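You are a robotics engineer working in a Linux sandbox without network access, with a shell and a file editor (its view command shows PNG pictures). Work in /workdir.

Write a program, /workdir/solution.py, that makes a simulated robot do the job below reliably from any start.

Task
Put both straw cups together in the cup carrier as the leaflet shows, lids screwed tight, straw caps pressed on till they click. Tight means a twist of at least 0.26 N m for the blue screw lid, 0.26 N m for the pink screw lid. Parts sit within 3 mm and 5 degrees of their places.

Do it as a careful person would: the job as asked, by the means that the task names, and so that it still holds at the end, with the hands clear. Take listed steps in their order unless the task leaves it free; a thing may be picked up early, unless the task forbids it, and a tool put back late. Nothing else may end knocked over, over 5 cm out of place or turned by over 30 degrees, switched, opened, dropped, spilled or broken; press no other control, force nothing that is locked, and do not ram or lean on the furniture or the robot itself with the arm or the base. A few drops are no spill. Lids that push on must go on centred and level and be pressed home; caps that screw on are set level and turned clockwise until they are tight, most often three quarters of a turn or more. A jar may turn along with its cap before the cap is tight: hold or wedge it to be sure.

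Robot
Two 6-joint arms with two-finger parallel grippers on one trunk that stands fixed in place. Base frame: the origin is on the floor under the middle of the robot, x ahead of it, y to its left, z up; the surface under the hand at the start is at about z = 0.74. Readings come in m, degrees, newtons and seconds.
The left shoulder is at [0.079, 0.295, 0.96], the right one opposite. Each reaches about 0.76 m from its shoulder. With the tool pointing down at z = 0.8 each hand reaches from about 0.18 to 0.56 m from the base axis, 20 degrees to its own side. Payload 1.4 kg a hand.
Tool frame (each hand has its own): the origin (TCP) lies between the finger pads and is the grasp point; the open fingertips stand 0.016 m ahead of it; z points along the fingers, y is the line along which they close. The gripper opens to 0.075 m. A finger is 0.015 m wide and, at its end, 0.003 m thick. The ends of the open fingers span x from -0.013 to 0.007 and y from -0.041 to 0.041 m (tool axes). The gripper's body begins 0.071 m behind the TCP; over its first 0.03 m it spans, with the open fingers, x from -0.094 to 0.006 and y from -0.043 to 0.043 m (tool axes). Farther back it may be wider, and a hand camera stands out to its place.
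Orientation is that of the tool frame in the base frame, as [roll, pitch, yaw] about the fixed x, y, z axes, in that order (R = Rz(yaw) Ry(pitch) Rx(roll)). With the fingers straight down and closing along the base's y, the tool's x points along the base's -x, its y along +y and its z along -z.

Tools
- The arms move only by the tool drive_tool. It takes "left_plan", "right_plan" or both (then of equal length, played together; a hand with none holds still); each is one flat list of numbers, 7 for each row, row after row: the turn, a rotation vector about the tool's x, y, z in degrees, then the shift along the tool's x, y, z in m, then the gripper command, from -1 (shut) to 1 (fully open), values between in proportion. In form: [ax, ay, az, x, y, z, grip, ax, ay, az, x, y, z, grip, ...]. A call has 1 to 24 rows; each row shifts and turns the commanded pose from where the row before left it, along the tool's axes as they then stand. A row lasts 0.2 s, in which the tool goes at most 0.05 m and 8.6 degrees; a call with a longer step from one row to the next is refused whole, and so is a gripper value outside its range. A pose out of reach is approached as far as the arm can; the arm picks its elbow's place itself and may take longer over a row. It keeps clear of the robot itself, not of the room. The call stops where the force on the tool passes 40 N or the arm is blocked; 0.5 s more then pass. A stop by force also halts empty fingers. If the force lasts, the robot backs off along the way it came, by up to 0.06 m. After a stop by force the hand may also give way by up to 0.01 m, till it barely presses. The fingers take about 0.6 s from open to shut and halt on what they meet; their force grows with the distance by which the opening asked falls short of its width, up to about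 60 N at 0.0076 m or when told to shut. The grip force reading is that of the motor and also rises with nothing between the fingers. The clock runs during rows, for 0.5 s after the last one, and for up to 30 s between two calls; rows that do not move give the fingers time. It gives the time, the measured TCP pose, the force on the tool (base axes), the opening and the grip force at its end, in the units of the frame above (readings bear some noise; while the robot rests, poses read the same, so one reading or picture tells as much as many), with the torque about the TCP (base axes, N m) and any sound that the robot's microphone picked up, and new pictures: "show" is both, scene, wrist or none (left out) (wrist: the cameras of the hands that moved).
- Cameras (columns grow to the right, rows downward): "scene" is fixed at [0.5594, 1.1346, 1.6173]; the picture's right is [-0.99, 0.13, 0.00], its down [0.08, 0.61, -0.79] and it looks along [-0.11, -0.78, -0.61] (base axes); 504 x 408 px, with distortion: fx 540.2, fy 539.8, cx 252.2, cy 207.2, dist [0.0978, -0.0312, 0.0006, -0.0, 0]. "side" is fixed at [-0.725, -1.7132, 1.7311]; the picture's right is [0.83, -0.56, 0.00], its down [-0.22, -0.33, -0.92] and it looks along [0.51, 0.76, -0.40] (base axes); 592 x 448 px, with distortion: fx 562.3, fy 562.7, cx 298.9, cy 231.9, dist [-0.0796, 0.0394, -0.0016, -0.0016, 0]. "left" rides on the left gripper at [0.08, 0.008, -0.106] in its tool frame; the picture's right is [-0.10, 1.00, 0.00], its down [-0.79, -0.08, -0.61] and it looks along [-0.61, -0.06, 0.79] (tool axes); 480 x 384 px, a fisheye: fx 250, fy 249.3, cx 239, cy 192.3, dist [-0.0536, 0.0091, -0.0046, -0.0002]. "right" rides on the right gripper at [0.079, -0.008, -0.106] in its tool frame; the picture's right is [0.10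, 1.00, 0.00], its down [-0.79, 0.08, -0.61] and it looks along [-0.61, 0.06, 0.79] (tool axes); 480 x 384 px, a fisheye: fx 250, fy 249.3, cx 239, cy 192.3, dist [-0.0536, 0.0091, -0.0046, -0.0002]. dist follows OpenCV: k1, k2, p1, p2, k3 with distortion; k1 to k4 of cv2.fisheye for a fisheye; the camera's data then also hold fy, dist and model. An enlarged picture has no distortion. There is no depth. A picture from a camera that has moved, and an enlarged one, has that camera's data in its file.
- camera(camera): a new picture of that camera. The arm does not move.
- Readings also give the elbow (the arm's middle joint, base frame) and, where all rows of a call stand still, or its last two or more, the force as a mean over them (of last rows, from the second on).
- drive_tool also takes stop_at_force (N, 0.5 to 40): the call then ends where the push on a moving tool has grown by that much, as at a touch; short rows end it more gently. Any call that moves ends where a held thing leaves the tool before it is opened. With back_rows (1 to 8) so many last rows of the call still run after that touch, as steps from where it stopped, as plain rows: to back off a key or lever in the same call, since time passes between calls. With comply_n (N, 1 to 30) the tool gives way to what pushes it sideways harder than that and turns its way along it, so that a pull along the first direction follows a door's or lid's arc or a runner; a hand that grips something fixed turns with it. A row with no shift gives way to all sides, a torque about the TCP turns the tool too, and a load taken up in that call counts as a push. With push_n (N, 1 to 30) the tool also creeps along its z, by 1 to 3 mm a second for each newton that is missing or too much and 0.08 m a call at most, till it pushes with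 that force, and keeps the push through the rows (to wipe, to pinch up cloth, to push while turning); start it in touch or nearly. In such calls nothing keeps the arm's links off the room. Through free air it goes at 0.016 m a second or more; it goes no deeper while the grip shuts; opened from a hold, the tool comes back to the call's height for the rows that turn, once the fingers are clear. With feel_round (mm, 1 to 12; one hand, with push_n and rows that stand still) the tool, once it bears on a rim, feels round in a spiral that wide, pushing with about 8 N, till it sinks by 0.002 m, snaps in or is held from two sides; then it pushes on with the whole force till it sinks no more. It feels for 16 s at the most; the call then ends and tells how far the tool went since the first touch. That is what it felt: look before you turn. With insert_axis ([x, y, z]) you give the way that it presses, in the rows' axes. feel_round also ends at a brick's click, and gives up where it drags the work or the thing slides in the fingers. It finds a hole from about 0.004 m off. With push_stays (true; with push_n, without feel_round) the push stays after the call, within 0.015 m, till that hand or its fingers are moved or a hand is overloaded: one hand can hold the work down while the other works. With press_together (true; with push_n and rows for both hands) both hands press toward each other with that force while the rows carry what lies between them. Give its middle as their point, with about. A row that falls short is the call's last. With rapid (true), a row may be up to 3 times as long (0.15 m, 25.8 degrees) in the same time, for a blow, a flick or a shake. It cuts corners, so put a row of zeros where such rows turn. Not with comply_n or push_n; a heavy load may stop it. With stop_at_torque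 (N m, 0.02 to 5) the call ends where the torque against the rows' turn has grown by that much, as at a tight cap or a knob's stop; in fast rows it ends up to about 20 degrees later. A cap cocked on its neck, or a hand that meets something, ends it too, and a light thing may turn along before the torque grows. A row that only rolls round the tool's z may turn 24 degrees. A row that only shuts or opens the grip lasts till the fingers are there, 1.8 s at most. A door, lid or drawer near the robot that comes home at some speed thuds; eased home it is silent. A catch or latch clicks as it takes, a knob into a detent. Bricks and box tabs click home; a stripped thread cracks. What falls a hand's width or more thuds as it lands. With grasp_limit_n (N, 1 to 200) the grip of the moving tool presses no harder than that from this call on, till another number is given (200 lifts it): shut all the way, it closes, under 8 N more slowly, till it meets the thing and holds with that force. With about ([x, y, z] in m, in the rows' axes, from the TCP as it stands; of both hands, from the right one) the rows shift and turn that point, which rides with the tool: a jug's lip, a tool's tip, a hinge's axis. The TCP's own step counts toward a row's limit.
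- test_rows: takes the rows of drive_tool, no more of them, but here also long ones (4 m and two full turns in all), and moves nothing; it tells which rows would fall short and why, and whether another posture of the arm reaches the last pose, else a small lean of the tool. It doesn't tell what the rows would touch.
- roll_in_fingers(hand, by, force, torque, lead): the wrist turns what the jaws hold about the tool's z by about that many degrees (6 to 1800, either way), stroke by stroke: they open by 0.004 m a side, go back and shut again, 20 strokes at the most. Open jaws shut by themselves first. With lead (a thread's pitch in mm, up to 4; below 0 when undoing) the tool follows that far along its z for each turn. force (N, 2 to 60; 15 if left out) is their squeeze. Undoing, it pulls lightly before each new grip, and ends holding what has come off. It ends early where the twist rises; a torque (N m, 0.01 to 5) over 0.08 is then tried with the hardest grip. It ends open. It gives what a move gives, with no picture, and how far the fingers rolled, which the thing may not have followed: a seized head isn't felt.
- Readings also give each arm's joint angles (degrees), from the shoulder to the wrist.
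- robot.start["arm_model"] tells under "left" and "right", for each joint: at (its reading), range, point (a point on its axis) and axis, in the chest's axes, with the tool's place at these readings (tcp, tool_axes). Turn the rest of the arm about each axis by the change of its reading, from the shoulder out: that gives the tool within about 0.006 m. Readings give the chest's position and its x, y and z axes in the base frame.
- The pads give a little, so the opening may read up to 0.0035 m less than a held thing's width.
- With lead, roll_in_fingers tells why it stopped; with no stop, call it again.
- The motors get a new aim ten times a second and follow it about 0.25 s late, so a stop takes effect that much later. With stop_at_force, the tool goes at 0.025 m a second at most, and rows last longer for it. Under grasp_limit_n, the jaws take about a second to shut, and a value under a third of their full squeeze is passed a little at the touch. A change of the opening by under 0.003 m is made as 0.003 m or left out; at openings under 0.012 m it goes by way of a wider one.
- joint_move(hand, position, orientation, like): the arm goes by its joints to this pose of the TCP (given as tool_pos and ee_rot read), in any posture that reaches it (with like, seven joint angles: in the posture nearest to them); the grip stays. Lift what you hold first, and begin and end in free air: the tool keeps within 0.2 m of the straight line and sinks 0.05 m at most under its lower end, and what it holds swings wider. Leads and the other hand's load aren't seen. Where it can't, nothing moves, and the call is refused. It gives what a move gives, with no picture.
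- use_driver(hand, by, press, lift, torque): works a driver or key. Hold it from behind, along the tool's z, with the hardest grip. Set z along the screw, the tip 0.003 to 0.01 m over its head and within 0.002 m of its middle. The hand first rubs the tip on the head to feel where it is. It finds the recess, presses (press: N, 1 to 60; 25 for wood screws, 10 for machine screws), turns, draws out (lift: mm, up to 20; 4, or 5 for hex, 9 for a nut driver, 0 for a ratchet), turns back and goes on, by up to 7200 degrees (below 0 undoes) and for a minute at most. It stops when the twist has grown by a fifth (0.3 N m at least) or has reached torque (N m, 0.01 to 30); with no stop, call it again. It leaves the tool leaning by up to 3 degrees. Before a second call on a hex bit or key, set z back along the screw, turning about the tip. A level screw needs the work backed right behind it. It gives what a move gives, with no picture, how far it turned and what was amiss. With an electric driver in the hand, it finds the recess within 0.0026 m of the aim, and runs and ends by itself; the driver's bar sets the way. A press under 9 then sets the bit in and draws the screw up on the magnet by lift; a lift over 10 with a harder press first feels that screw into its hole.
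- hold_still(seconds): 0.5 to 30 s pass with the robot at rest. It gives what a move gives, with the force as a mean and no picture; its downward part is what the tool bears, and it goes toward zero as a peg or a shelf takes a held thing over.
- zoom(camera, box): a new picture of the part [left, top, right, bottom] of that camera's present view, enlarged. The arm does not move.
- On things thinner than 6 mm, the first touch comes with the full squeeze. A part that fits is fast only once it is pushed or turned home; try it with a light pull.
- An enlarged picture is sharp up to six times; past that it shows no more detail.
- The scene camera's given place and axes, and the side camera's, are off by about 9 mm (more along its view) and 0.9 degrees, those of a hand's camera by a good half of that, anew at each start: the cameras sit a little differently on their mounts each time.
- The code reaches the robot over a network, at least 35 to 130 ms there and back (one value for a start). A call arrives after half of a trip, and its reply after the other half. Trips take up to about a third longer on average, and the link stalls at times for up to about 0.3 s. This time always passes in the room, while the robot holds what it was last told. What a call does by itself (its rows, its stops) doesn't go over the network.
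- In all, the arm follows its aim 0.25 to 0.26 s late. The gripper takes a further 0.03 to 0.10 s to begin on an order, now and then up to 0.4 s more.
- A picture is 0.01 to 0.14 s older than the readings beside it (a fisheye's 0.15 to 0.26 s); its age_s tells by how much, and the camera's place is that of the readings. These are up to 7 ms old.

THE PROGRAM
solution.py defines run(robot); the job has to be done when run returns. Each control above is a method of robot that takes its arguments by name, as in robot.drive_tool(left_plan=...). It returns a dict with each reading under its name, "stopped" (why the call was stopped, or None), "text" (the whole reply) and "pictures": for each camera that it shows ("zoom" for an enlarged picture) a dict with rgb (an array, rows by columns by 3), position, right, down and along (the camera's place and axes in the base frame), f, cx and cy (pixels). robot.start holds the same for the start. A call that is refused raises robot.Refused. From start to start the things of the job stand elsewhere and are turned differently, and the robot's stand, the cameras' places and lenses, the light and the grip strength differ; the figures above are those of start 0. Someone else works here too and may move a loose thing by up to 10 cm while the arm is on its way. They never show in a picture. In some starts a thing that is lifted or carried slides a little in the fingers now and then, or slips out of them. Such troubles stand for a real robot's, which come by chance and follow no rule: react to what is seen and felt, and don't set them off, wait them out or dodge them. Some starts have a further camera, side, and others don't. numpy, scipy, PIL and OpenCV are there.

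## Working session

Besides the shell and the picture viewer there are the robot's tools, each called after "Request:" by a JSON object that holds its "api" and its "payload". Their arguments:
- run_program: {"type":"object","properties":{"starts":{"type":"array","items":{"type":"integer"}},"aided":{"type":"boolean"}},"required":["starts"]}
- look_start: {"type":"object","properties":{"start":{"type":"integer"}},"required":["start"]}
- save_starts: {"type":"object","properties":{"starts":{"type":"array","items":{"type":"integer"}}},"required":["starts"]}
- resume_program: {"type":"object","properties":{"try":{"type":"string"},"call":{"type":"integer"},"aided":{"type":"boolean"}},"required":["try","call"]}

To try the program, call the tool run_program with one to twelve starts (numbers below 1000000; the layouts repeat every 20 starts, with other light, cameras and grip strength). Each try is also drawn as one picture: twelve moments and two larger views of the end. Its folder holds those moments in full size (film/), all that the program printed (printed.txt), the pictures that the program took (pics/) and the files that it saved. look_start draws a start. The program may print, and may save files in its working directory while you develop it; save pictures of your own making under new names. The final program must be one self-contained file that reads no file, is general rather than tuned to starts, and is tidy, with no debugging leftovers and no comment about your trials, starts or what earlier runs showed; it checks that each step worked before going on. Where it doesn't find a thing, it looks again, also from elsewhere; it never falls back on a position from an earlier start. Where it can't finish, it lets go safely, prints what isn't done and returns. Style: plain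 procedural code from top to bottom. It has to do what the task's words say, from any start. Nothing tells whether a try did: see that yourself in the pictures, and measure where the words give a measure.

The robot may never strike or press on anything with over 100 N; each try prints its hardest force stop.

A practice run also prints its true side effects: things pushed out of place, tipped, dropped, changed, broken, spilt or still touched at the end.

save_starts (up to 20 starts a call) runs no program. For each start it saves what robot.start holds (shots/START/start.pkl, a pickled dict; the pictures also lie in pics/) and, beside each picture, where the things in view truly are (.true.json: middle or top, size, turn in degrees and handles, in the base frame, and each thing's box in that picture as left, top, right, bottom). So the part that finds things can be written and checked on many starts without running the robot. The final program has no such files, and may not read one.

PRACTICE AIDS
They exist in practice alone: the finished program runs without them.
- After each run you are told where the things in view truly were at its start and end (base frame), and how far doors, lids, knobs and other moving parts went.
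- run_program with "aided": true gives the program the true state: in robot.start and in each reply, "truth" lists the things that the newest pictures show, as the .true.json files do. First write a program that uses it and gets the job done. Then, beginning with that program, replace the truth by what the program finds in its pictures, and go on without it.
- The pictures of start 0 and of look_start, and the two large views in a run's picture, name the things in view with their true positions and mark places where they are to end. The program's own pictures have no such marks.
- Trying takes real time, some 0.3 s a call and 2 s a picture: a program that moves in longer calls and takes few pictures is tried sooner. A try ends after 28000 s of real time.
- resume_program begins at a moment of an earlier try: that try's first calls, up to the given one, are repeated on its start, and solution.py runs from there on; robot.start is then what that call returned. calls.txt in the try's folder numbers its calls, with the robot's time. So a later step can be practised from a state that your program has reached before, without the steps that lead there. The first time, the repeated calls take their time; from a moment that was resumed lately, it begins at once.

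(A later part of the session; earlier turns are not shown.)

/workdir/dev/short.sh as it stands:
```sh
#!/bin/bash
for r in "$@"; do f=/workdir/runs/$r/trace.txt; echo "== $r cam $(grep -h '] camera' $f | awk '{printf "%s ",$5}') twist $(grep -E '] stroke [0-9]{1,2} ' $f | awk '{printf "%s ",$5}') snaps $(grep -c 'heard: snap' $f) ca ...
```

```bash
cd /workdir; ls runs | tail -12; dev/short.sh 038_start76 038_start80 038_start82 038_start83 038_start85 038_start86 038_start91 038_start92 2>&1 | cut -c1-260
```

```text
037_start61
037_start69
037_start78
037_start90
038_start76
038_start80
038_start82
038_start83
038_start85
038_start86
038_start91
038_start92
== 038_start76 cam 0.99 0.98  twist 0.62 0.61  snaps 2 capleans 1.4 0.2 2.5 0.3  amiss 0 missing 0 maxalign pink cap 7 [809 948s] real 2721
== 038_start80 cam 0.99 0.99  twist 0.53 0.56  snaps 2 capleans 0.9 0.2 3.5 0.9  amiss 0 missing 2 maxalign pink cap 8 [860 963s] real 2660
== 038_start82 cam 0.99 0.99  twist 0.65 0.55  snaps 2 capleans 0.9 0.2 3.8 0.2  amiss 0 missing 3 maxalign pink cap 8 [778 898s] real 2508
== 038_start83 cam 0.99 0.99  twist 0.57 0.71  snaps 2 capleans 3.1 1.1 2.5 0.6  amiss 0 missing 3 maxalign blue cap 7 [888 1066s] real 2988
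pink basket: it is not where it was
== 038_start85 cam 0.99 1.0  twist 0.58 0.58  snaps 2 capleans 0.5 1.9 9.2 0.1 3.1 0.8  amiss 0 missing 1 maxalign blue cap 16 [861 990s] real 2853
pink cup: it has slipped out of the fingers
blue lid: it is not where it was
== 038_start86 cam 0.99 0.99  twist 0.7 0.54  snaps 2 capleans 1.2 2.2 0.8 3.5 0.3  amiss 0 missing 1 maxalign blue cap 11 [784 931s] real 2712
== 038_start91 cam 1.0 0.99  twist 0.64  snaps 1 capleans 2.7 0.7  amiss 0 missing 4 maxalign blue straw 5 [398 523s] real 1435
pink bumper: it is not where it was
pink bumper: no hand can move it
pink bumper: no hand can move it
pink bumper: no hand can move it
pink bumper: no hand can move it
pink bumper: no hand can move it
Not done: pink bumper, pink cup, pink basket, pink lid, pink straw, pink cap
== 038_start92 cam 0.97 0.99  twist 0.57 0.57  snaps 2 capleans 0.9 0.9 2.4 1.0  amiss 0 missing 2 maxalign blue cap 6 [732 861s] real 2384
```

```bash
cd /workdir; cat src/f_plan.py
```

```text
# ---------------------------------------------------------------- choosing grips
# A part is pinched across its axis at some height, a little ahead of the TCP. Tilt is the angle
# between the fingers and that axis, spin the turn about it. A lying part that can't be reached so
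# is pinched askew or at another height, and laid down elsewhere.

Grip = namedtuple("Grip", "hand height tilt skew", defaults=[0])

PINCH = 0.009
PINCH_HEIGHT = {"bumper": 0.025, "cup": 0.066, "basket": 0.075, "lid": 0.012, "straw": 0.1262, "cap": 0.015}
WIDTH = {"bumper": 0.059, "cup": 0.052, "basket": 0.047, "lid": 0.058, "straw": 0.008, "cap": 0.018}
# How high a part's foot sits over that of the part it goes on, and how far above that it meets the opening.
SEAT = {"bumper": 0.005, "cup": 0.004, "basket": 0.0244, "lid": 0.082, "straw": -0.054, "cap": 0.1145}
ENTRY = {"bumper": 0.0116, "cup": 0.028, "basket": 0.0696, "lid": 0.0215, "straw": 0.084, "cap": 0.0155}
HOVER = 0.04
# A cup is held at these heights from its lid's foot, by a hand that comes down from higher up.
HOLD_HEIGHTS = (-0.039, -0.031, -0.023, -0.017)
HOLD_TILTS = (-75, -67, -60, -52, -45, -38)
HOLD_HOVER = 0.075
SHORT_STROKE = 10
TILTS = range(-180, 180, 5)
SKEW_COST = {0: 0, 90: 3, 30: 8, 60: 8, 120: 8, 150: 8}
MAKESHIFTS = {"cap": [dict(skew=skew) for skew in SKEW_COST if skew], "cup": [dict(height=0.03)],
              "straw": [dict(height=height) for height in (0.02, 0.055, 0.09)]}


def seat_of(name):
    """The pose in which a part is to be set on its base."""
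    kind, (p, R) = things[name]["kind"], things[BASE[name]]["pose"]
    if kind == "cap":
        return point_on((p, R), SEAT[kind]), R
    if kind == "bumper":
        across = POCKET[0] * (-1 if things[name]["colour"] == "blue" else 1)
        p = p + R @ [across / 1000, POCKET[1] / 1000, 0]
    return p + SEAT[kind] * UP, np.eye(3)


def home_pose(name):
    """The pose of a part that is home: a lid may be high on its thread, and a straw keeps its lean."""
    p, R = seat_of(name)
    if things[name]["kind"] == "straw":
        R = things[name]["pose"][1]
        p = p + STRAW_PIVOT * (UP - R[:, 2])
    return p + thread_left(name) * UP, R


def mouth_of(name):
    """The pose in which a part meets its opening; for a cap that is on, that in which it rests on an upright straw."""
    if things[name]["on"]:
        return shifted(seat_of(BASE[name]), (SEAT["cap"] + PROUD["cap"]) * UP)
    seat = seat_of(name)
    return point_on(seat, ENTRY[things[name]["kind"]]), seat[1]


def way_out(kind, base):
    """How far a part must be lifted to be clear of what it rests on."""
    return ENTRY[kind] + 0.015 if base not in (None, "stand") else 0.05 if base else 0.03


def axis_frame(R):
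    """A round part's orientation with a spin that depends on its axis alone."""
    if R[2, 2] > 0.7:
        return swing(UP, R[:, 2])
    if R[2, 2] < -0.7:
        return swing(-UP, R[:, 2]) @ about("y", 180)
    return about("z", np.degrees(np.arctan2(R[1, 2], R[0, 2]))) @ about("y", angle(R[:, 2], UP))


def grasp_pose(pose, grip, spin):
    """The tool pose for a grip on a part, with the fingertips kept off the table."""
    R = about("z", grip.skew) @ axis_frame(pose[1]) @ about("z", spin) @ about("y", -grip.tilt) @ FINGERS_DOWN
    p = point_on(pose, grip.height) - PINCH * R[:, 2]
    return p + max(0, TABLE + 0.001 - p[2] - 0.0155 * R[2, 2] + 0.006 * abs(R[2, 0])) * UP, R


def opening(kind, skew=0):
    return min(WIDE_OPEN, WIDTH[kind] + (0.027 if skew else 0.018))


def joint_strain(hand, poses):
    """The joints for some tool poses, and what speaks against them; infinite where they can't be had."""
    joints, room = [], 90
    for pose in poses:
        joints.append(joints_for(hand, pose))
        room = min(room, joint_room(joints[-1]))
        if room < 3:
            return np.inf, joints
    return max(0, 14 - room) ** 2 / 25 + (joints[0][4] / 45) ** 2 + (joints[0][5] / 100) ** 2, joints


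def stretching(hand, joints):
    return overreach(hand, min(joints, key=lambda q: q[2])) ** 2 / 10


def crowding(hand, joints, gap, world, touching):
    free = 1000 * min(clearance(hand, q, gap, world, touching) for q in joints)
    return max(0, 24 - free) ** 2 / 40 if free > 3 else np.inf


def grips_at(name, pose, base, grips):
    """For each of the grips that can hold a part at a pose on a base, and over it: the least cost and its spin.

    Grips like those that the part has had before cost more, so that a new try goes another way.
    """
    kind, touching, best = things[name]["kind"], [name] + stack_under(base), {}
    others = [thing for other, thing in known().items() if other not in touching]
    worlds = {hand: obstacles(hand, [name]) for hand in HANDS}
    lifts = np.array([0, 1, 0.5]) * max(HOVER, way_out(kind, base))
    watched = point_on(pose, ENTRY[kind] if base else PINCH_HEIGHT[kind])
    for grip in grips:
        hand, options = grip.hand, []
        stale = sum(old._replace(tilt=grip.tilt) == grip and abs(old.tilt - grip.tilt) <= 10 for old in things[name]["tried"])
        for spin in range(-180, 180, 15 if abs(pose[1][2, 2]) > 0.7 else 180):
            tool = grasp_pose(pose, grip, spin)
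            if tool[1][2, 2] < 0.4:
                options.append((*joint_strain(hand, [shifted(tool, lift * UP) for lift in lifts]), spin, tool))
        for cost, joints, spin, tool in sorted(options, key=lambda option: option[0]):
            if cost >= best.get(grip, [np.inf])[0]:
                break
            cost += stretching(hand, joints)
            eye = compose(shifted(tool, lifts[1] * UP), arms[hand]["mount"])[0]
            cost += crowding(hand, joints, opening(kind, grip.skew), worlds[hand], touching) + stale ** 2 / 2
            cost += 6 * hidden(watched[None], eye, others)[0] + ((angle(tool[1][:, 2], -UP) - 10) / 35) ** 2
            if cost < best.get(grip, [np.inf])[0]:
                best[grip] = cost, spin
    return best


def best_transfer(here, there):
    """The cost of the cheapest grip that serves at two places, and that grip; infinite if there is none."""
    return min([(here[grip][0] + there[grip][0] + SKEW_COST[grip.skew], grip) for grip in here if grip in there],
               default=(np.inf, None))


def free_spots(name):
    """Roomy places on the table within easy reach, the best first."""
    world = obstacles("left", [name])
    spots = np.array([(x, y) for x in np.arange(0.27, 0.6, 0.025) for y in np.arange(-0.45, 0.46, 0.025)])
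    room = np.array([distances(np.array([[*spot, TABLE + 0.01, 0], [*spot, TABLE + 0.09, 0]]), world).min() for spot in spots])
    near = np.linalg.norm(spots - things[name]["pose"][0][:2], axis=1)
    merit = np.minimum(room, 0.11) - 0.15 * np.hypot(spots[:, 0] - 0.38, 0.5 * spots[:, 1]) - 0.05 * near
    chosen = []
    for i in np.argsort(-merit):
        if room[i] > 0.03 + max(WIDTH[things[name]["kind"]], PROFILE[things[name]["kind"]][-1][1] / 1000) / 2:
            if all(np.linalg.norm(spots[i] - other) > 0.09 for other in chosen):
                chosen.append(spots[i])
    return chosen[:8]


def plan_move(name):
    """The grip and spin with which to pick a part, and where to lay it down first if that grip can't take it home."""
    part = things[name]
    kind, pose = part["kind"], part["pose"]
    height = PINCH_HEIGHT[kind]
    if pose[1][2, 2] < -0.7:
        height = min(height, PROFILE[kind][-1][1] / 1000 - 0.018)
    grips = [Grip(hand, height, tilt) for hand in HANDS for tilt in TILTS]
    here, home = grips_at(name, pose, part["on"], grips), grips_at(name, seat_of(name), BASE[name], grips)
    (cost, grip), relay = best_transfer(here, home), None
    if cost > 12:
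        if abs(pose[1][2, 2]) < 0.7:
            here.update(grips_at(name, pose, part["on"], [g._replace(**way) for g in grips for way in MAKESHIFTS.get(kind, [])]))
        grips = sorted(here, key=lambda g: here[g][0] + SKEW_COST[g.skew])[:25] + list(home)
        rests = [] if upright(part) else [(heading, 90) for heading in range(0, 360, 30)]
        rests += [(0, 0)] * (kind not in SLENDER)
        for spot in free_spots(name):
            for rest in rests:
                place = resting(kind, spot, *rest)
                there = grips_at(name, place, None, set(grips))
                first, candidate = best_transfer(here, there)
                total = first + 6 + min(40, best_transfer(there, home)[0])
                if total < cost:
                    cost, grip, relay = total, candidate, place
            if relay and cost < 14 + here[grip][0] + SKEW_COST[grip.skew]:
                break
    if cost == np.inf:
        raise Trouble("no hand can move it")
    trace("plan", name, round(cost, 1), grip, here[grip][1], relay and relay[0])
    return grip, here[grip][1], relay


def stations(name, grips, hover):
    """Where a hand can come down on a lid or its cup: for each grip and spin, the room, the strain and the arm's spheres."""
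    hand, found = grips[0].hand, {}
    world, touching = obstacles(hand), [f"{things[name]['colour']} {kind}" for kind in ("bumper", "cup", "basket", "lid")]
    for grip, spin in product(grips, range(0, 360, 10)):
        tool = grasp_pose(things[name]["pose"], grip, spin)
        cost, joints = joint_strain(hand, [shifted(tool, lift * UP) for lift in (0, hover / 2, hover)])
        if cost < np.inf and joint_room(joints[0]) > 4:
            room = min(clearance(hand, q, WIDE_OPEN, world, touching) for q in joints)
            if room > 0.002:
                shapes = [arm_spheres(hand, q, WIDE_OPEN) for q in joints[::2]]
                spheres = np.array([np.vstack([body[4:], fingers[::3]]) for body, fingers in shapes])
                found[grip, spin] = room, cost + stretching(hand, joints) / 3, spheres
    return found


def plan_stroke(name):
    """The grip for a long stroke that turns a lid, and its first and last spin."""
    options = []
    for grip in (Grip(hand, PINCH_HEIGHT["lid"], tilt) for hand in HANDS for tilt in range(0, 50, 10)):
        free, length = stations(name, [grip], HOVER), 0
        for spin in range(720, 0, -10):
            room, cost, _ = free.get((grip, spin % 360), (0, 0, None))
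            length = length + 10 if room > 0.01 and cost < 5 else 0
            options.append((min(length, 200) - abs(grip.tilt - 10) + length / 100, grip, spin + length - 10, spin))
    _, grip, first, last = max(options)
    if first - last < 30:
        raise Trouble("no hand can turn it")
    return grip, first, last


def plan_tightening(name):
    """The grips and spins for one hand to hold a cup and for the other to give its lid a short stroke, if there is room."""
    options = []
    for holder in HANDS:
        holds = stations(name, [Grip(holder, *way) for way in product(HOLD_HEIGHTS, HOLD_TILTS)], HOLD_HOVER)
        turns = stations(name, [Grip(other_hand(holder), PINCH_HEIGHT["lid"], tilt) for tilt in range(-45, 70, 10)], HOVER)
        spheres = np.reshape([turn[2] for turn in turns.values()], (-1, 4))
        for hold, (room, cost, own) in holds.items() if turns else ():
            gaps = spacing(spheres, own[0]).reshape(len(turns), -1).min(1) - berth["arms"]
            rooms = {turn: min(room, gap, turns[turn][0], 0.02) for turn, gap in zip(turns, gaps) if gap > 0.002}
            for grip, spin in rooms:
                least = min(rooms.get((grip, (spin - back) % 360), 0) for back in range(0, SHORT_STROKE + 1, 10))
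                strain = cost + turns[grip, spin][1] + abs(grip.tilt - 15) / 15
                options += [(least - strain / 3000, least, *hold, grip, spin)] if least > 0.006 else []
    trace("tightening", max(options, default=None))
    return max(options, default=())[2:]
```

```bash
cd /workdir; cat src/c_motion.py; ls runs/038_start91 | head -40; cat runs/038_start91/printed.txt | cut -c1-200 | head
```

```text
# ---------------------------------------------------------------- room for the arms

# The robot's own plate, and what lies beyond the work table: lowest and highest corners.
KEEP_OUT = np.array([[(-0.2, -0.5, 0.8), (0.175, 0.5, 0.895)], [(0.79, -1, 0.7), (1.2, 1, 0.9)],
                     [(0, 0.67, 0.7), (1.2, 1, 0.85)], [(0, -1, 0.7), (1.2, -0.67, 0.85)]])
BODY = np.array([(x, y, -86, 18) for x in (-77, -44, -11) for y in (-36, -12, 12, 36)]
                + [(-44, 0, z, 33) for z in (-115, -145)]
                + [(15, 0, -114, 14), (45, 0, -114, 12), (87, 0, -116, 23)]) / 1000
FINGER = np.array([(x, thick / 2, z, thick / 2)
                   for z, thick in ((14, 3), (7, 4), (0, 5), (-8, 7), (-16, 9), (-26, 15), (-38, 22), (-54, 28))
                   for x in np.linspace(7 - thick / 2, 0.87 * z - 18 + thick / 2, 4)]) / 1000


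def placed(spheres, pose):
    return np.c_[spheres[:, :3] @ pose[1].T + pose[0], spheres[:, 3]]


def arm_spheres(hand, q, gap):
    """Spheres (x, y, z, radius) that fill the arm, and those that fill its fingers."""
    points, axes, tool = chain(hand, q)
    links = np.vstack([np.linspace(points[2], points[3], 6), points[4], points[4] + 0.05 * axes[4]])
    finger = FINGER + [0, gap / 2, 0, 0]
    return (np.vstack([np.c_[links, np.full(len(links), 0.036)], placed(BODY, tool)]),
            placed(np.vstack([finger, finger * [1, -1, 1, 1]]), tool))


def load_spheres(hand):
    """Points all over what a hand holds, in its tool frame."""
    spheres, part = [], things.get(held_by(hand))
    if part is None:
        return np.zeros((0, 4))
    for radius, low, high in solids(part["kind"]):
        for z in np.linspace(low, high, 2 + int((high - low) / 0.015)):
            turns = np.linspace(0, 2 * np.pi, 12 if radius > 0.01 else 3, endpoint=False)
            spheres += [(radius * np.cos(turn), radius * np.sin(turn), z, 0) for turn in turns]
    return placed(np.array(spheres), part["in_hand"])


def boxes_of(named, boxes=()):
    """Things as rounded boxes: names, middles, axes, half sizes and radii."""
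    boxes = list(boxes)
    for name, thing in named.items():
        p, R = thing["pose"]
        for solid in solids(thing["kind"]):
            radius, low, high = (solid[0], solid[1] * UP, solid[2] * UP) if len(solid) == 3 else (0, *solid)
            boxes.append((name, p + R @ (low + high) / 2, R, (high - low) / 2, radius))
    return dict(zip(("names", "middle", "axes", "half", "radius"), map(np.array, zip(*boxes))))


def obstacles(hand, leave_out=(), parked=True):
    """All that a hand may hit: the surroundings, the things and the other arm, parked or as it is."""
    fixed = [("", (low + high) / 2, np.eye(3), (high - low) / 2, 0) for low, high in KEEP_OUT]
    world = boxes_of({name: thing for name, thing in things.items() if name not in leave_out and not carried(name)}, fixed)
    other = other_hand(hand)
    shapes = arm_spheres(other, PARKED[other] if parked else joints_for(other, true_pose(other)), WIDE_OPEN)
    world["arm"] = [spheres + [0, 0, 0, berth["arms"]] for spheres in shapes]
    return world


def distances(spheres, world):
    """The distance of the spheres from each of the boxes."""
    beyond = np.maximum(abs((spheres[:, :3] - world["middle"][:, None]) @ world["axes"]) - world["half"][:, None], 0)
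    across = np.maximum(np.hypot(beyond[..., 0], beyond[..., 1]) - world["radius"][:, None], 0)
    return (np.hypot(across, beyond[..., 2]) - spheres[:, 3]).min(1)


def spacing(spheres, others):
    """The distance of each of the spheres from the nearest of some others."""
    return (cdist(spheres[:, :3], others[:, :3]) - others[:, 3]).min(1) - spheres[:, 3]


def clearance(hand, q, gap, world, touching=None, load=None):
    """How far the arm and its load keep from everything; the fingers may be at the things in touching."""
    body, fingers = arm_spheres(hand, q, gap)
    if load is not None:
        fingers = np.vstack([fingers, placed(load, tool_at(hand, q))])
    gaps = [distances(body, world).min(), (body[:, 2] - body[:, 3]).min() - TABLE]
    if touching is None:
        gaps += [distances(fingers, world).min(), (fingers[:, 2] - fingers[:, 3]).min() - TABLE]
    else:
        gaps.append(distances(fingers, world)[~np.isin(world["names"], touching)].min())
    own, other = np.vstack([body, fingers[::3]]), np.vstack([world["arm"][0], world["arm"][1][::3]])
    return min(*gaps, spacing(own, other).min())


def raised(hand, q, lift, back=0):
    """The joints for the tool so much higher and drawn back, tipped outward as far as the reach needs."""
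    p, R = tool_at(hand, q)
    for stretch, tip in product((overreach(hand, q) + 2, 90), range(0, 60, 3)):
        higher = joints_for(hand, (p + lift * UP - back * R[:, 2], rot(-np.radians(tip) * about("z", q[0])[:, 1]) @ R))
        if joint_room(higher) > min(3, joint_room(q) - 0.1) and overreach(hand, higher) < stretch:
            return higher
    return q


def dense(corners, degrees=2.5):
    path = [corners[0]]
    for a, b in zip(corners, corners[1:]):
        path += list(np.linspace(a, b, 2 + int(abs(b - a).max() / degrees))[1:])


def route(hand, goal):
    """A path of joint angles to a pose, over whatever stands between."""
    start, end, gap = joints_for(hand, true_pose(hand)), joints_for(hand, goal), arms[hand]["gap"]
    world, load = obstacles(hand, parked=False), load_spheres(hand)
    ends = [(tool_at(hand, q)[0], clearance(hand, q, gap, world, load=load) - 0.003) for q in (start, end)]
    detours = [(lift, 0) for lift in (0, 0.04, 0.08, 0.13, 0.19)] + [(0, 0.09), (0.05, 0.09)]
    rises, falls = ({detour: raised(hand, q, *detour) for detour in detours} for q in (start, end))
    best, best_margin = None, -0.015
    for first, second in sorted(product(detours, detours), key=np.sum):
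        path, margin = dense([start, rises[first], falls[second], end]), 1
        for q in path:
            wanted = min(0.03, *(room + 0.25 * np.linalg.norm((tool_at(hand, q)[0] - p)[:2]) for p, room in ends))
            margin = min(margin, clearance(hand, q, gap, world, load=load) - wanted)
            if margin <= best_margin:
                break
        else:
            best, best_margin = path, margin
            if margin >= 0:
                break
    if best is None:
        raise Trouble(f"no free way for the {hand} hand")
    return best


# ---------------------------------------------------------------- moving
# Each joint is a spring with friction. Its command is set ahead of the wanted angle by the lag
# that friction causes, and by the deflection that gives a wanted force.

STIFFNESS = np.radians([80, 80, 80, 10, 10, 10])
FRICTION = np.array([0.3, 0.89, 0.51, 0.45, 0.44, 0.43])
FRICTION_ONSET = np.array([0.15, 0.05, 0.07, 0.11, 0.11, 0.08])
SAG = np.array([0, -0.24, 0, -0.07, 0, 0])
WIDE_OPEN = 0.075
PARKED = {hand: np.array([40.0 * SIDE[hand], -5, 100, 70, 0, 0]) for hand in HANDS}


def other_hand(hand):
    return HANDS[1 - HANDS.index(hand)]


def held_by(hand):
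    return next((name for name, thing in things.items() if thing["held"] == hand), None)


def joints_read(reply, hand):
    turn = Rotation.from_euler("xyz", reply[hand + "_ee_rot"], degrees=True)
    return joints_for(hand, (np.array(reply[hand + "_tool_pos"]), turn.as_matrix()))


def note(reply):
    heard.append(reply.get("heard") or "")
    for hand, arm in arms.items():
        q = joints_read(reply, hand)
        arm.update(q=q, travel=arm["travel"] + abs(q - arm["q"]), gap=reply[hand + "_finger_gap"], squeeze=reply[hand + "_finger_force"],
                   force=np.array(reply[hand + "_ft_force"]), torque=np.array(reply[hand + "_torque"]))


def waypoints(hand, path):
    """The commanded poses from now on through a list of joint angles, no more than a row apart.

    A nearly straight elbow is moved slowly, and gets time to settle.
    """
    poses = [tool_at(hand, arms[hand]["aim"])]
    elbows = np.clip([aim[2] for aim in (arms[hand]["aim"], *path)], 24, SAFE_ELBOW)
    delays = abs(np.diff(800 / (elbows - STRAIGHT_ELBOW)))
    for aim, delay in zip(path, delays):
        start, step = poses[-1], twist_between(poses[-1], tool_at(hand, aim))
        parts = 1 + int(max(np.degrees(np.linalg.norm(step[:3])) / 8.5, np.linalg.norm(step[3:]) / 0.049, delay))
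        poses += [twisted(start, step * (i + 1) / parts) for i in range(parts)]
    return poses + poses[-1:] * min(6, int(delays.sum() / 2))


def rows_through(poses, grip):
    steps = [compose(inverse(a), b) for a, b in zip(poses, poses[1:])]
    return [float(value) for p, R in steps for value in (*np.degrees(rotvec(R)), *p, grip)]


def send(robot, aims, still=1, **options):
    """Command each hand through its list of joint angles."""
    poses = {hand: waypoints(hand, path) for hand, path in aims.items()}
    count = max(map(len, poses.values())) + still
    for series in poses.values():
        series += series[-1:] * (count - len(series))
    for first in range(0, count - 1, 24):
        reply = robot.drive_tool(**{hand + "_plan": rows_through(series[first:first + 25], arms[hand]["grip"])
                                    for hand, series in poses.items()}, **options)
        note(reply)
        short = re.search(r"out of reach.*?row (\d+).*", reply["text"])
        if reply["stopped"] or short:
            for hand, series in poses.items():
                arm = arms[hand]
                pressing = not reply["stopped"] and arm["force"][2] > 7
                arm["aim"] = joints_for(hand, series[first + int(short[1]) - 1]) if pressing else arm["q"] + SAG
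                arm["lag"] = np.zeros(6)
            berth["arms"] += 0.005 * ("other arm" in reply["text"])
            raise Trouble(reply["stopped"] or short[0])
    for hand, path in aims.items():
        arms[hand]["aim"] = [arms[hand]["aim"], *path][-1]


def paced(hand, path, speed):
    """Points on a path of joint angles, one for each row, with a gentle start and end."""
    poses = [tool_at(hand, q) for q in path]
    steps = np.array([twist_between(a, b) for a, b in zip(poses, poses[1:])])
    rows = np.maximum(np.degrees(np.linalg.norm(steps[:, :3], axis=1)) / 7.5, np.linalg.norm(steps[:, 3:], axis=1) / speed / 0.2)
    along = np.r_[0, np.cumsum(rows + 1e-9)]
    count = int(along[-1] + 2.3) if along[-1] > 0.5 else 1
    pace = np.cumsum(np.minimum(1, 0.4 * np.minimum(np.arange(1, count + 1), np.arange(count, 0, -1))))
    return np.array([np.interp(pace / pace[-1] * along[-1], along, column) for column in np.transpose(path)]).T


def deflection(hand, q, force, twist=0):
    """How far the command must lie ahead for the fingers to push down with a force and to twist clockwise."""
    push = -force * UP
    return jacobian(hand, q).T @ np.r_[np.cross(PINCH * tool_at(hand, q)[1][:, 2], push) - twist * UP, push] / STIFFNESS


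def follow(robot, paths, speed=0.22, still=1, force=0):
    """Move along paths of joint angles, which are meant as those of an arm without errors."""
    aims = {}
    for hand, path in paths.items():
        arm, aims[hand] = arms[hand], []
        before = arm["q"]
        for point in paced(hand, path, speed):
            q = true_joints(hand, tool_at(hand, point))
            arm["lag"] = arm["lag"] + (np.sign(q - before) * FRICTION - arm["lag"]) * (1 - np.exp(-abs(q - before) / FRICTION_ONSET))
            aims[hand].append(np.clip(q + arm["lag"] + SAG + deflection(hand, q, force), JOINT_LOW, JOINT_HIGH))
            before = q
    send(robot, aims, still)


def settle_lag(hand, start):
    """After a free move, bring the believed command into line with where the arm has got to."""
    arm = arms[hand]
    trust = np.exp(-abs(arm["q"] - start) / 1.5)
    seen = np.clip(arm["aim"] - arm["q"] - SAG, -1.2 * FRICTION, 1.2 * FRICTION)
    arm["lag"] = trust * seen + (1 - trust) * arm["lag"]
    arm["aim"] = arm["q"] + arm["lag"] + SAG


def line(hand, goal):
    start = true_pose(hand)
    twist = twist_between(start, goal)
    count = 2 + int(np.linalg.norm(twist[3:]) / 0.01 + np.linalg.norm(twist[:3]) / 0.05)
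    path = [joints_for(hand, twisted(start, share * twist)) for share in np.linspace(0, 1, count)]
    if min(map(joint_room, path[1:])) < -1:
        raise Trouble(f"out of the {hand} hand's reach")
    return path


def move_freely(robot, paths, speed=0.22, still=1):
    starts = {hand: arms[hand]["q"] for hand in paths}
    follow(robot, paths, speed, still)
    for hand, start in starts.items():
        settle_lag(hand, start)


def move(robot, hand, goal, speed=0.1, still=1):
    """Move straight to a pose through free air."""
    move_freely(robot, {hand: line(hand, goal)}, speed, still)


def rise(robot, hand, lift):
    """Take the tool up, tipping it if the reach needs that."""
    q = joints_for(hand, true_pose(hand))
    path = [raised(hand, q, share * lift) for share in np.linspace(0, 1, 2 + int(lift / 0.01))]
    move_freely(robot, {hand: path}, 0.08)


def turn_joints(robot, hand, turns):
    """Turn some joints by a little, and leave the others stuck where they are."""
    arm = arms[hand]
    lag = np.where(turns == 0, arm["lag"], np.sign(turns) * FRICTION)
    rows = 1 + int(abs(turns).max() / 0.6)
    send(robot, {hand: np.linspace(arm["aim"], arm["aim"] + turns + 0.8 * (lag - arm["lag"]), rows + 1)[1:]})
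    arm["lag"] = lag


def travel(robot, hand, goal):
    """Go to a pose over the things on the table; a hand that is watching makes room first."""
    arms[hand]["watching"] = False
    if arms[other_hand(hand)]["watching"]:
        park(robot, other_hand(hand))
    move_freely(robot, {hand: route(hand, goal)}, still=2)


def park(robot, hand):
    parked = tool_at(hand, PARKED[hand])
    if np.linalg.norm(true_pose(hand)[0] - parked[0]) > 0.04:
        travel(robot, hand, parked)


def set_gap(robot, hand, gap, rows=3):
    arms[hand]["grip"] = float(np.clip(2 * gap / WIDE_OPEN - 1, -1, 1))
    send(robot, {hand: []}, rows)


def shut(robot, hand, force):
    arms[hand]["grip"] = -1.0
    send(robot, {hand: []}, 5, grasp_limit_n=force)


def press(robot, hand, force, pose=None, rows=4, still=2):
    """Change the push on something that holds the tool at a pose."""
    arm = arms[hand]
    q = arm["q"] if pose is None else true_joints(hand, pose)
    arm["lag"] = np.zeros(6)
    send(robot, {hand: np.linspace(arm["aim"], q + SAG + deflection(hand, q, force), rows + 1)[1:]}, still)


def unload(robot, hand, pose=None):
    press(robot, hand, 0, pose, 3, 1)
    arms[hand]["lag"] = np.clip(arms[hand]["aim"] - arms[hand]["q"] - SAG, -FRICTION, FRICTION)


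calls.txt
film
film.png
log.pkl
pics
printed.txt
solution.py
state_129.pkl
state_15.pkl
state_159.pkl
state_195.pkl
state_225.pkl
state_302.pkl
state_326.pkl
state_368.pkl
state_396.pkl
state_44.pkl
state_95.pkl
trace.txt
view_019.pkl
view_021.pkl
view_028.pkl
view_031.pkl
view_036.pkl
view_039.pkl
view_044.pkl
view_048.pkl
view_053.pkl
view_056.pkl
view_062.pkl
view_064.pkl
view_069.pkl
view_072.pkl
view_078.pkl
view_083.pkl
view_087.pkl
view_090.pkl
view_095.pkl
view_098.pkl
view_100.pkl
pink bumper: it is not where it was
pink bumper: no hand can move it
pink bumper: no hand can move it
pink bumper: no hand can move it
pink bumper: no hand can move it
pink bumper: no hand can move it
Not done: pink bumper, pink cup, pink basket, pink lid, pink straw, pink cap
```

```bash
cd /workdir; cat src/h_job.py; cat dev/load.py; head -c 5000 runs/038_start91/trace.txt
```

```text
# ---------------------------------------------------------------- the job

def recover(robot, name):
    """After a trouble, free the fingers unless they carry the part, and take the hands up."""
    part = things[name]
    for hand in HANDS:
        if arms[hand]["watching"]:
            park(robot, hand)
    if part["held"] and not part["on"]:
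        lift_out(robot, name)
        check_hold(robot, name)
        return
    if part["held"]:
        let_go(robot, name, opening(part["kind"]))
    heights = {hand: true_pose(hand)[0][2] - TABLE for hand in HANDS}
    low = sorted((hand for hand in HANDS if heights[hand] < 0.21), key=heights.get)
    for hand in low[::-1]:
        set_gap(robot, hand, max(arms[hand]["gap"], opening(part["kind"])))
        rise(robot, hand, max(0.04, 0.13 - heights[hand]))
        if hand != low[0]:
            park(robot, hand)


def advance(robot, name, stuck):
    """Do the next thing that a part needs. Returns whether it needs nothing more."""
    part = things[name]
    for other in (stack_under(BASE[name]) + stack_under(name))[::-1]:
        if things[other]["lost"] or other == name and not part["held"] and not upright(part):
            find(robot, other)
    if part["held"]:
        (put_aside if stuck else insert)(robot, name)
        return False
    for other, thing in things.items():
        if thing["lost"] and not thing.get("sought") and other != "leaflet":
            thing["sought"] = True
            find(robot, other)
    part["home"] = settled(name)
    if not part["home"]:
        grip, spin, relay = plan_move(name)
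        pick(robot, name, grip, spin)
        heard.clear()
        if relay:
            set_down(robot, name, [relay])
        else:
            insert(robot, name)
    elif part["kind"] == "lid" and part["turned"] < FREE_TURNING:
        screw(robot, name)
    elif part["kind"] == "lid" and not part.get("tight"):
        plan, neighbour = plan_tightening(name), f"{COLOURS[1 - COLOURS.index(part['colour'])]} cup"
        if plan:
            tighten(robot, name, *plan)
        elif not things[neighbour]["home"] or not persist(robot, neighbour, clear_away):
            raise Trouble("there is no room for both hands")
    elif part["kind"] == "cap" and (not snapped() or angle(part["pose"][1][:, 2], UP) > 1.4 + 0.3 * part["pressed"]):
        click(robot, name)
    else:
        return True
    return False


def clear_away(robot, name, stuck):
    """Do the next thing to stand a cup aside, with what is in it. Returns whether it stands aside."""
    cup = things[name]
    cup["home"] = False
    if cup["held"]:
        put_aside(robot, name)
    elif cup["lost"]:
        find(robot, name)
    elif cup["on"] and not stuck:
        pick(robot, name, *plan_move(name)[:2])
    return not cup["on"] and not cup["held"]


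def persist(robot, name, step):
    """Repeat a step with a part till it is done, starting afresh after each trouble. Returns whether that worked."""
    troubles = 0
    for _ in range(14):
        try:
            if troubles:
                recover(robot, name)
            done, troubles = step(robot, name, troubles >= 3), 0
            trace("STATE", name, done)
            if done:
                return True
        except (Trouble, robot.Refused, np.linalg.LinAlgError) as trouble:
            print(f"{name}: {trouble}")
            troubles += 1
            if troubles == 6:
                break
    with suppress(Trouble, robot.Refused):
        recover(robot, name)
        if things[name]["held"]:
            put_aside(robot, name)
    with suppress(Trouble, robot.Refused):
        if things[name]["held"]:
            things[name]["lost"] = True
            let_go(robot, name, WIDE_OPEN)
    return False


def run(robot):
    for hand in HANDS:
        q = joints_read(robot.start, hand)
        arms[hand] = dict(q=q, aim=q + SAG, lag=np.zeros(6), travel=np.zeros(6), gap=WIDE_OPEN, grip=1.0,
                          mount=nominal_mount(hand), watching=False)
        arms[hand]["told"] = told_mount(hand, robot.start["pictures"][hand])
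    parts, done = [f"{colour} {kind}" for kind in PROFILE for colour in COLOURS], []
    try:
        survey(robot)
        trace("STATE", "surveyed")
        for name in parts:
            if BASE[name] in ["carrier", *done] and persist(robot, name, advance):
                done.append(name)
            done = [other for other in done if things[other]["home"] or persist(robot, other, advance)]
        for hand in HANDS:
            park(robot, hand)
    except (Trouble, robot.Refused) as trouble:
        print(trouble)
    undone = [name for name in parts if name not in done]
    print("Not done: " + ", ".join(undone) if undone else "Both cups are together.")
import sys,glob,pickle,json,time
sys.path.insert(0,'/workdir/dev')
for _f in sorted(glob.glob('/workdir/src/*.py')): exec(compile(open(_f).read(),_f,'exec'))
from mont import mont
exec(open('/workdir/dev/common.py').read())
V='-v' in sys.argv
def trace(*a):
    if V: print(*a)
def truth_of(start):
    seen={}
    for f in glob.glob(f'/workdir/shots/{start%20}/pics/*.true.json'):
        for t in json.load(open(f))['things']: seen[(t['name'],tuple(t['centre']))]=t
    return from_truth([seen[k] for k in sorted(seen)])
def set_state(s):
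    things.clear(); things.update(s['things']); arms.update(s['arms']); errors.clear(); learn(s['fixes'])
    for t in things.values(): t.setdefault('home',False); t.setdefault('turned',0); t.setdefault('pressed',0); t.setdefault('tried',[])
    for a in arms.values(): a.setdefault('watching',False)

import types
_m=types.ModuleType('gripmod'); _m.Grip=Grip; Grip.__module__='gripmod'; sys.modules['gripmod']=_m
np.set_printoptions(precision=2,suppress=True,linewidth=190,legacy='1.25')
[15 13s] camera left 1.0 [ 0.11 -1.79  2.01]
[15 13s] camera right 0.99 [ 4.71 -4.2  -5.56]
[15 13s]    cand blue bumper None [0.72 0.28 0.74] [0. 0. 1.] 0.88 [146 146 139 145]
[15 13s]    cand pink cup None [ 0.5  -0.14  0.74] [-0.  0.  1.] 0.86 [156 157 157 159]
[15 13s]    cand pink cup None [ 0.5  -0.14  0.74] [-0.  0.  1.] 0.86 [156 157 157 159]
[15 13s]    cand pink cup None [ 0.5  -0.14  0.74] [-0.  0.  1.] 0.86 [157 156 157 159]
[15 13s]    cand pink cup None [ 0.5  -0.14  0.74] [-0.  0.  1.] 0.84 [156 158 157 158]
[15 13s]    cand blue lid None [0.59 0.2  0.74] [ 0. -0.  1.] 0.84 [105 104 105 105]
[15 13s]    cand blue cup None [0.66 0.08 0.74] [ 0. -0.  1.] 0.84 [159 151 150 153]
[15 13s]    cand blue cup None [0.66 0.08 0.74] [ 0. -0.  1.] 0.83 [159 151 150 153]
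[15 13s]    cand blue cup None [0.66 0.08 0.74] [ 0. -0.  1.] 0.81 [159 151 153 150]
[15 13s]    cand blue cup None [0.66 0.08 0.74] [ 0. -0.  1.] 0.81 [159 151 153 150]
[15 13s]    cand blue cup None [0.66 0.08 0.74] [ 0. -0.  1.] 0.81 [159 151 153 150]
[15 13s]    cand blue cup None [0.66 0.08 0.74] [ 0. -0.  1.] 0.8 [159 151 153 153]
[15 13s]    cand leaflet None [ 0.79 -0.03  0.74] [-0.87  0.01  0.5 ] 0.79 [218 218 172 116]
[15 13s]    cand stand None [ 0.67 -0.06  0.74] [0. 0. 1.] 0.73 [106 106 101 106]
[15 13s]    cand pink bumper None [ 0.68 -0.27  0.74] [ 0. -0.  1.] 0.67 [146 147 146 145]
[15 13s]    cand pink bumper None [ 0.68 -0.27  0.74] [ 0. -0.  1.] 0.66 [146 147 146 145]
[15 13s]    cand pink lid None [ 0.39 -0.33  0.74] [0. 0. 1.] 0.63 [107 102 106  80]
[15 13s]    cand blue bumper None [0.59 0.2  0.74] [ 0. -0.  1.] 0.59 [147 147 147 146]
[15 13s]    cand blue bumper None [0.59 0.2  0.74] [ 0. -0.  1.] 0.59 [147 147 147 146]
[15 13s]    cand blue bumper None [0.75 0.05 0.74] [0. 0. 1.] 0.58 [146 146 147 147]
[15 13s]    cand blue bumper None [0.75 0.05 0.74] [0. 0. 1.] 0.58 [146 146 147 147]
[15 13s]    cand blue lid None [0.72 0.28 0.74] [-0. -0.  1.] 0.57 [106 104 105 106]
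[15 13s]    cand blue lid None [0.72 0.28 0.74] [-0. -0.  1.] 0.57 [106 105 105 106]
[15 13s]    cand pink lid None [ 0.68 -0.27  0.74] [-0.  0.  1.] 0.48 [105 106 105 106]
[15 13s]    cand pink lid None [ 0.68 -0.27  0.74] [-0.  0.  1.] 0.48 [105 106 105 106]
[15 13s]    cand blue lid None [0.67 0.08 0.74] [-0. -0.  1.] 0.42 [105 105 105 107]
[15 13s]    cand blue lid None [0.67 0.08 0.74] [-0. -0.  1.] 0.42 [105 105 105 107]
[15 13s]    cand pink lid None [ 0.5  -0.14  0.74] [-0. -0.  1.] 0.35 [104 107 102 104]
[15 13s]    cand blue lid None [0.76 0.05 0.74] [-0.  0.  1.] 0.33 [106 107 106 106]
[15 13s]    cand blue lid None [0.76 0.05 0.74] [-0.  0.  1.] 0.32 [106 107 106 106]
[15 13s]    cand stand None [0.45 0.64 0.74] [0. 0. 1.] 0.03 [106  40  42  22]
[15 13s]    cand blue basket None [0.45 0.11 0.74] [ 0. -0.  1.] 0.91 [113 119 134 132]
[15 13s]    cand pink basket None [0.45 0.11 0.74] [ 0. -0.  1.] 0.91 [113 119 134 132]
[15 13s]    cand blue basket None [ 0.56 -0.28  0.74] [ 0. -0.  1.] 0.9 [136 136  70 127]
[15 13s]    cand pink basket None [ 0.56 -0.28  0.74] [ 0. -0.  1.] 0.9 [136 136  70 127]
[15 13s]    cand blue basket None [ 0.56 -0.28  0.74] [ 0. -0.  1.] 0.9 [136 136 127  70]
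[15 13s]    cand pink basket None [ 0.56 -0.28  0.74] [ 0. -0.  1.] 0.9 [136 136 127  70]
[15 13s]    cand blue basket None [ 0.56 -0.28  0.74] [ 0. -0.  1.] 0.88 [136 136  70 126]
[15 13s]    cand pink basket None [ 0.56 -0.28  0.74] [ 0. -0.  1.] 0.88 [136 136  70 126]
[15 13s]    cand blue basket None [ 0.56 -0.28  0.74] [ 0. -0.  1.] 0.88 [136 136  70 126]
[15 13s]    cand pink basket None [ 0.56 -0.28  0.74] [ 0. -0.  1.] 0.88 [136 136  70 126]
[15 13s]    cand blue basket None [ 0.56 -0.28  0.74] [ 0. -0.  1.] 0.85 [136 136 127 125]
[15 13s]    cand pink basket None [ 0.56 -0.28  0.74] [ 0. -0.  1.] 0.85 [136 136 127 125]
[15 13s]    cand blue cap None [0.59 0.09 0.75] [ 0.92 -0.38 -0.  ] 0.78 [34 37 36 36]
[15 13s]    cand blue cap None [0.59 0.09 0.75] [ 0.92 -0.39 -0.  ] 0.78 [34 37 36 36]
[15 13s]    cand blue cap None [0.59 0.09 0.75] [ 0.93 -0.38 -0.  ] 0.78 [34 37 36 36]
[15 13s]    cand blue cap None [0.61 0.08 0.75] [-0.92  0.39  0.  ] 0.77 [32 35 35 35]
[15 13s]    cand blue cap None [0.61 0.08 0.75] [-0.92  0.39  0.  ] 0.77 [32 35 35 35]
[15 13s]    cand blue straw stand [ 0.68 -0.04  0.75] [-0. -0.  1.] 0.76 [79 80 80 80]
[15 13s]    cand pink straw stand [ 0.66 -0.09  0.75] [ 0.01 -0.01  1.  ] 0.72 [79 81 79 80]
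[15 13s]    cand pink cap None [ 0.45 -0.27  0.75] [0.96 0.27 0.  ] 0.52 [30 31 31 27]
[15 13s]    cand blue cap None [0.59 0.08 0.75] [0.6 0.8 0. ] 0.47 [30 42 30 31]
[15 13s]    cand pink cap None [ 0.47 -0.27  0.75] [-0.98 -0.21 -0.  ] 0.47 [42 41 40 31]
[15 13s]    cand blue cap None [0.59 0.08 0.75] [0.58 0.82 0.  ] 0.47 [30 42 30 31]
[15 13s]    cand pink cap None [ 0.47 -0.27  0.75] [-0.98 -0.21 -0.  ] 0.45 [42 41 40 31]
[15 13s]    cand blue cap None [0.6  0.09 0.75] [-0.42 -0.91 -0.  ] 0.41 [42 34 42 42]
[15 13s]    cand pin
```

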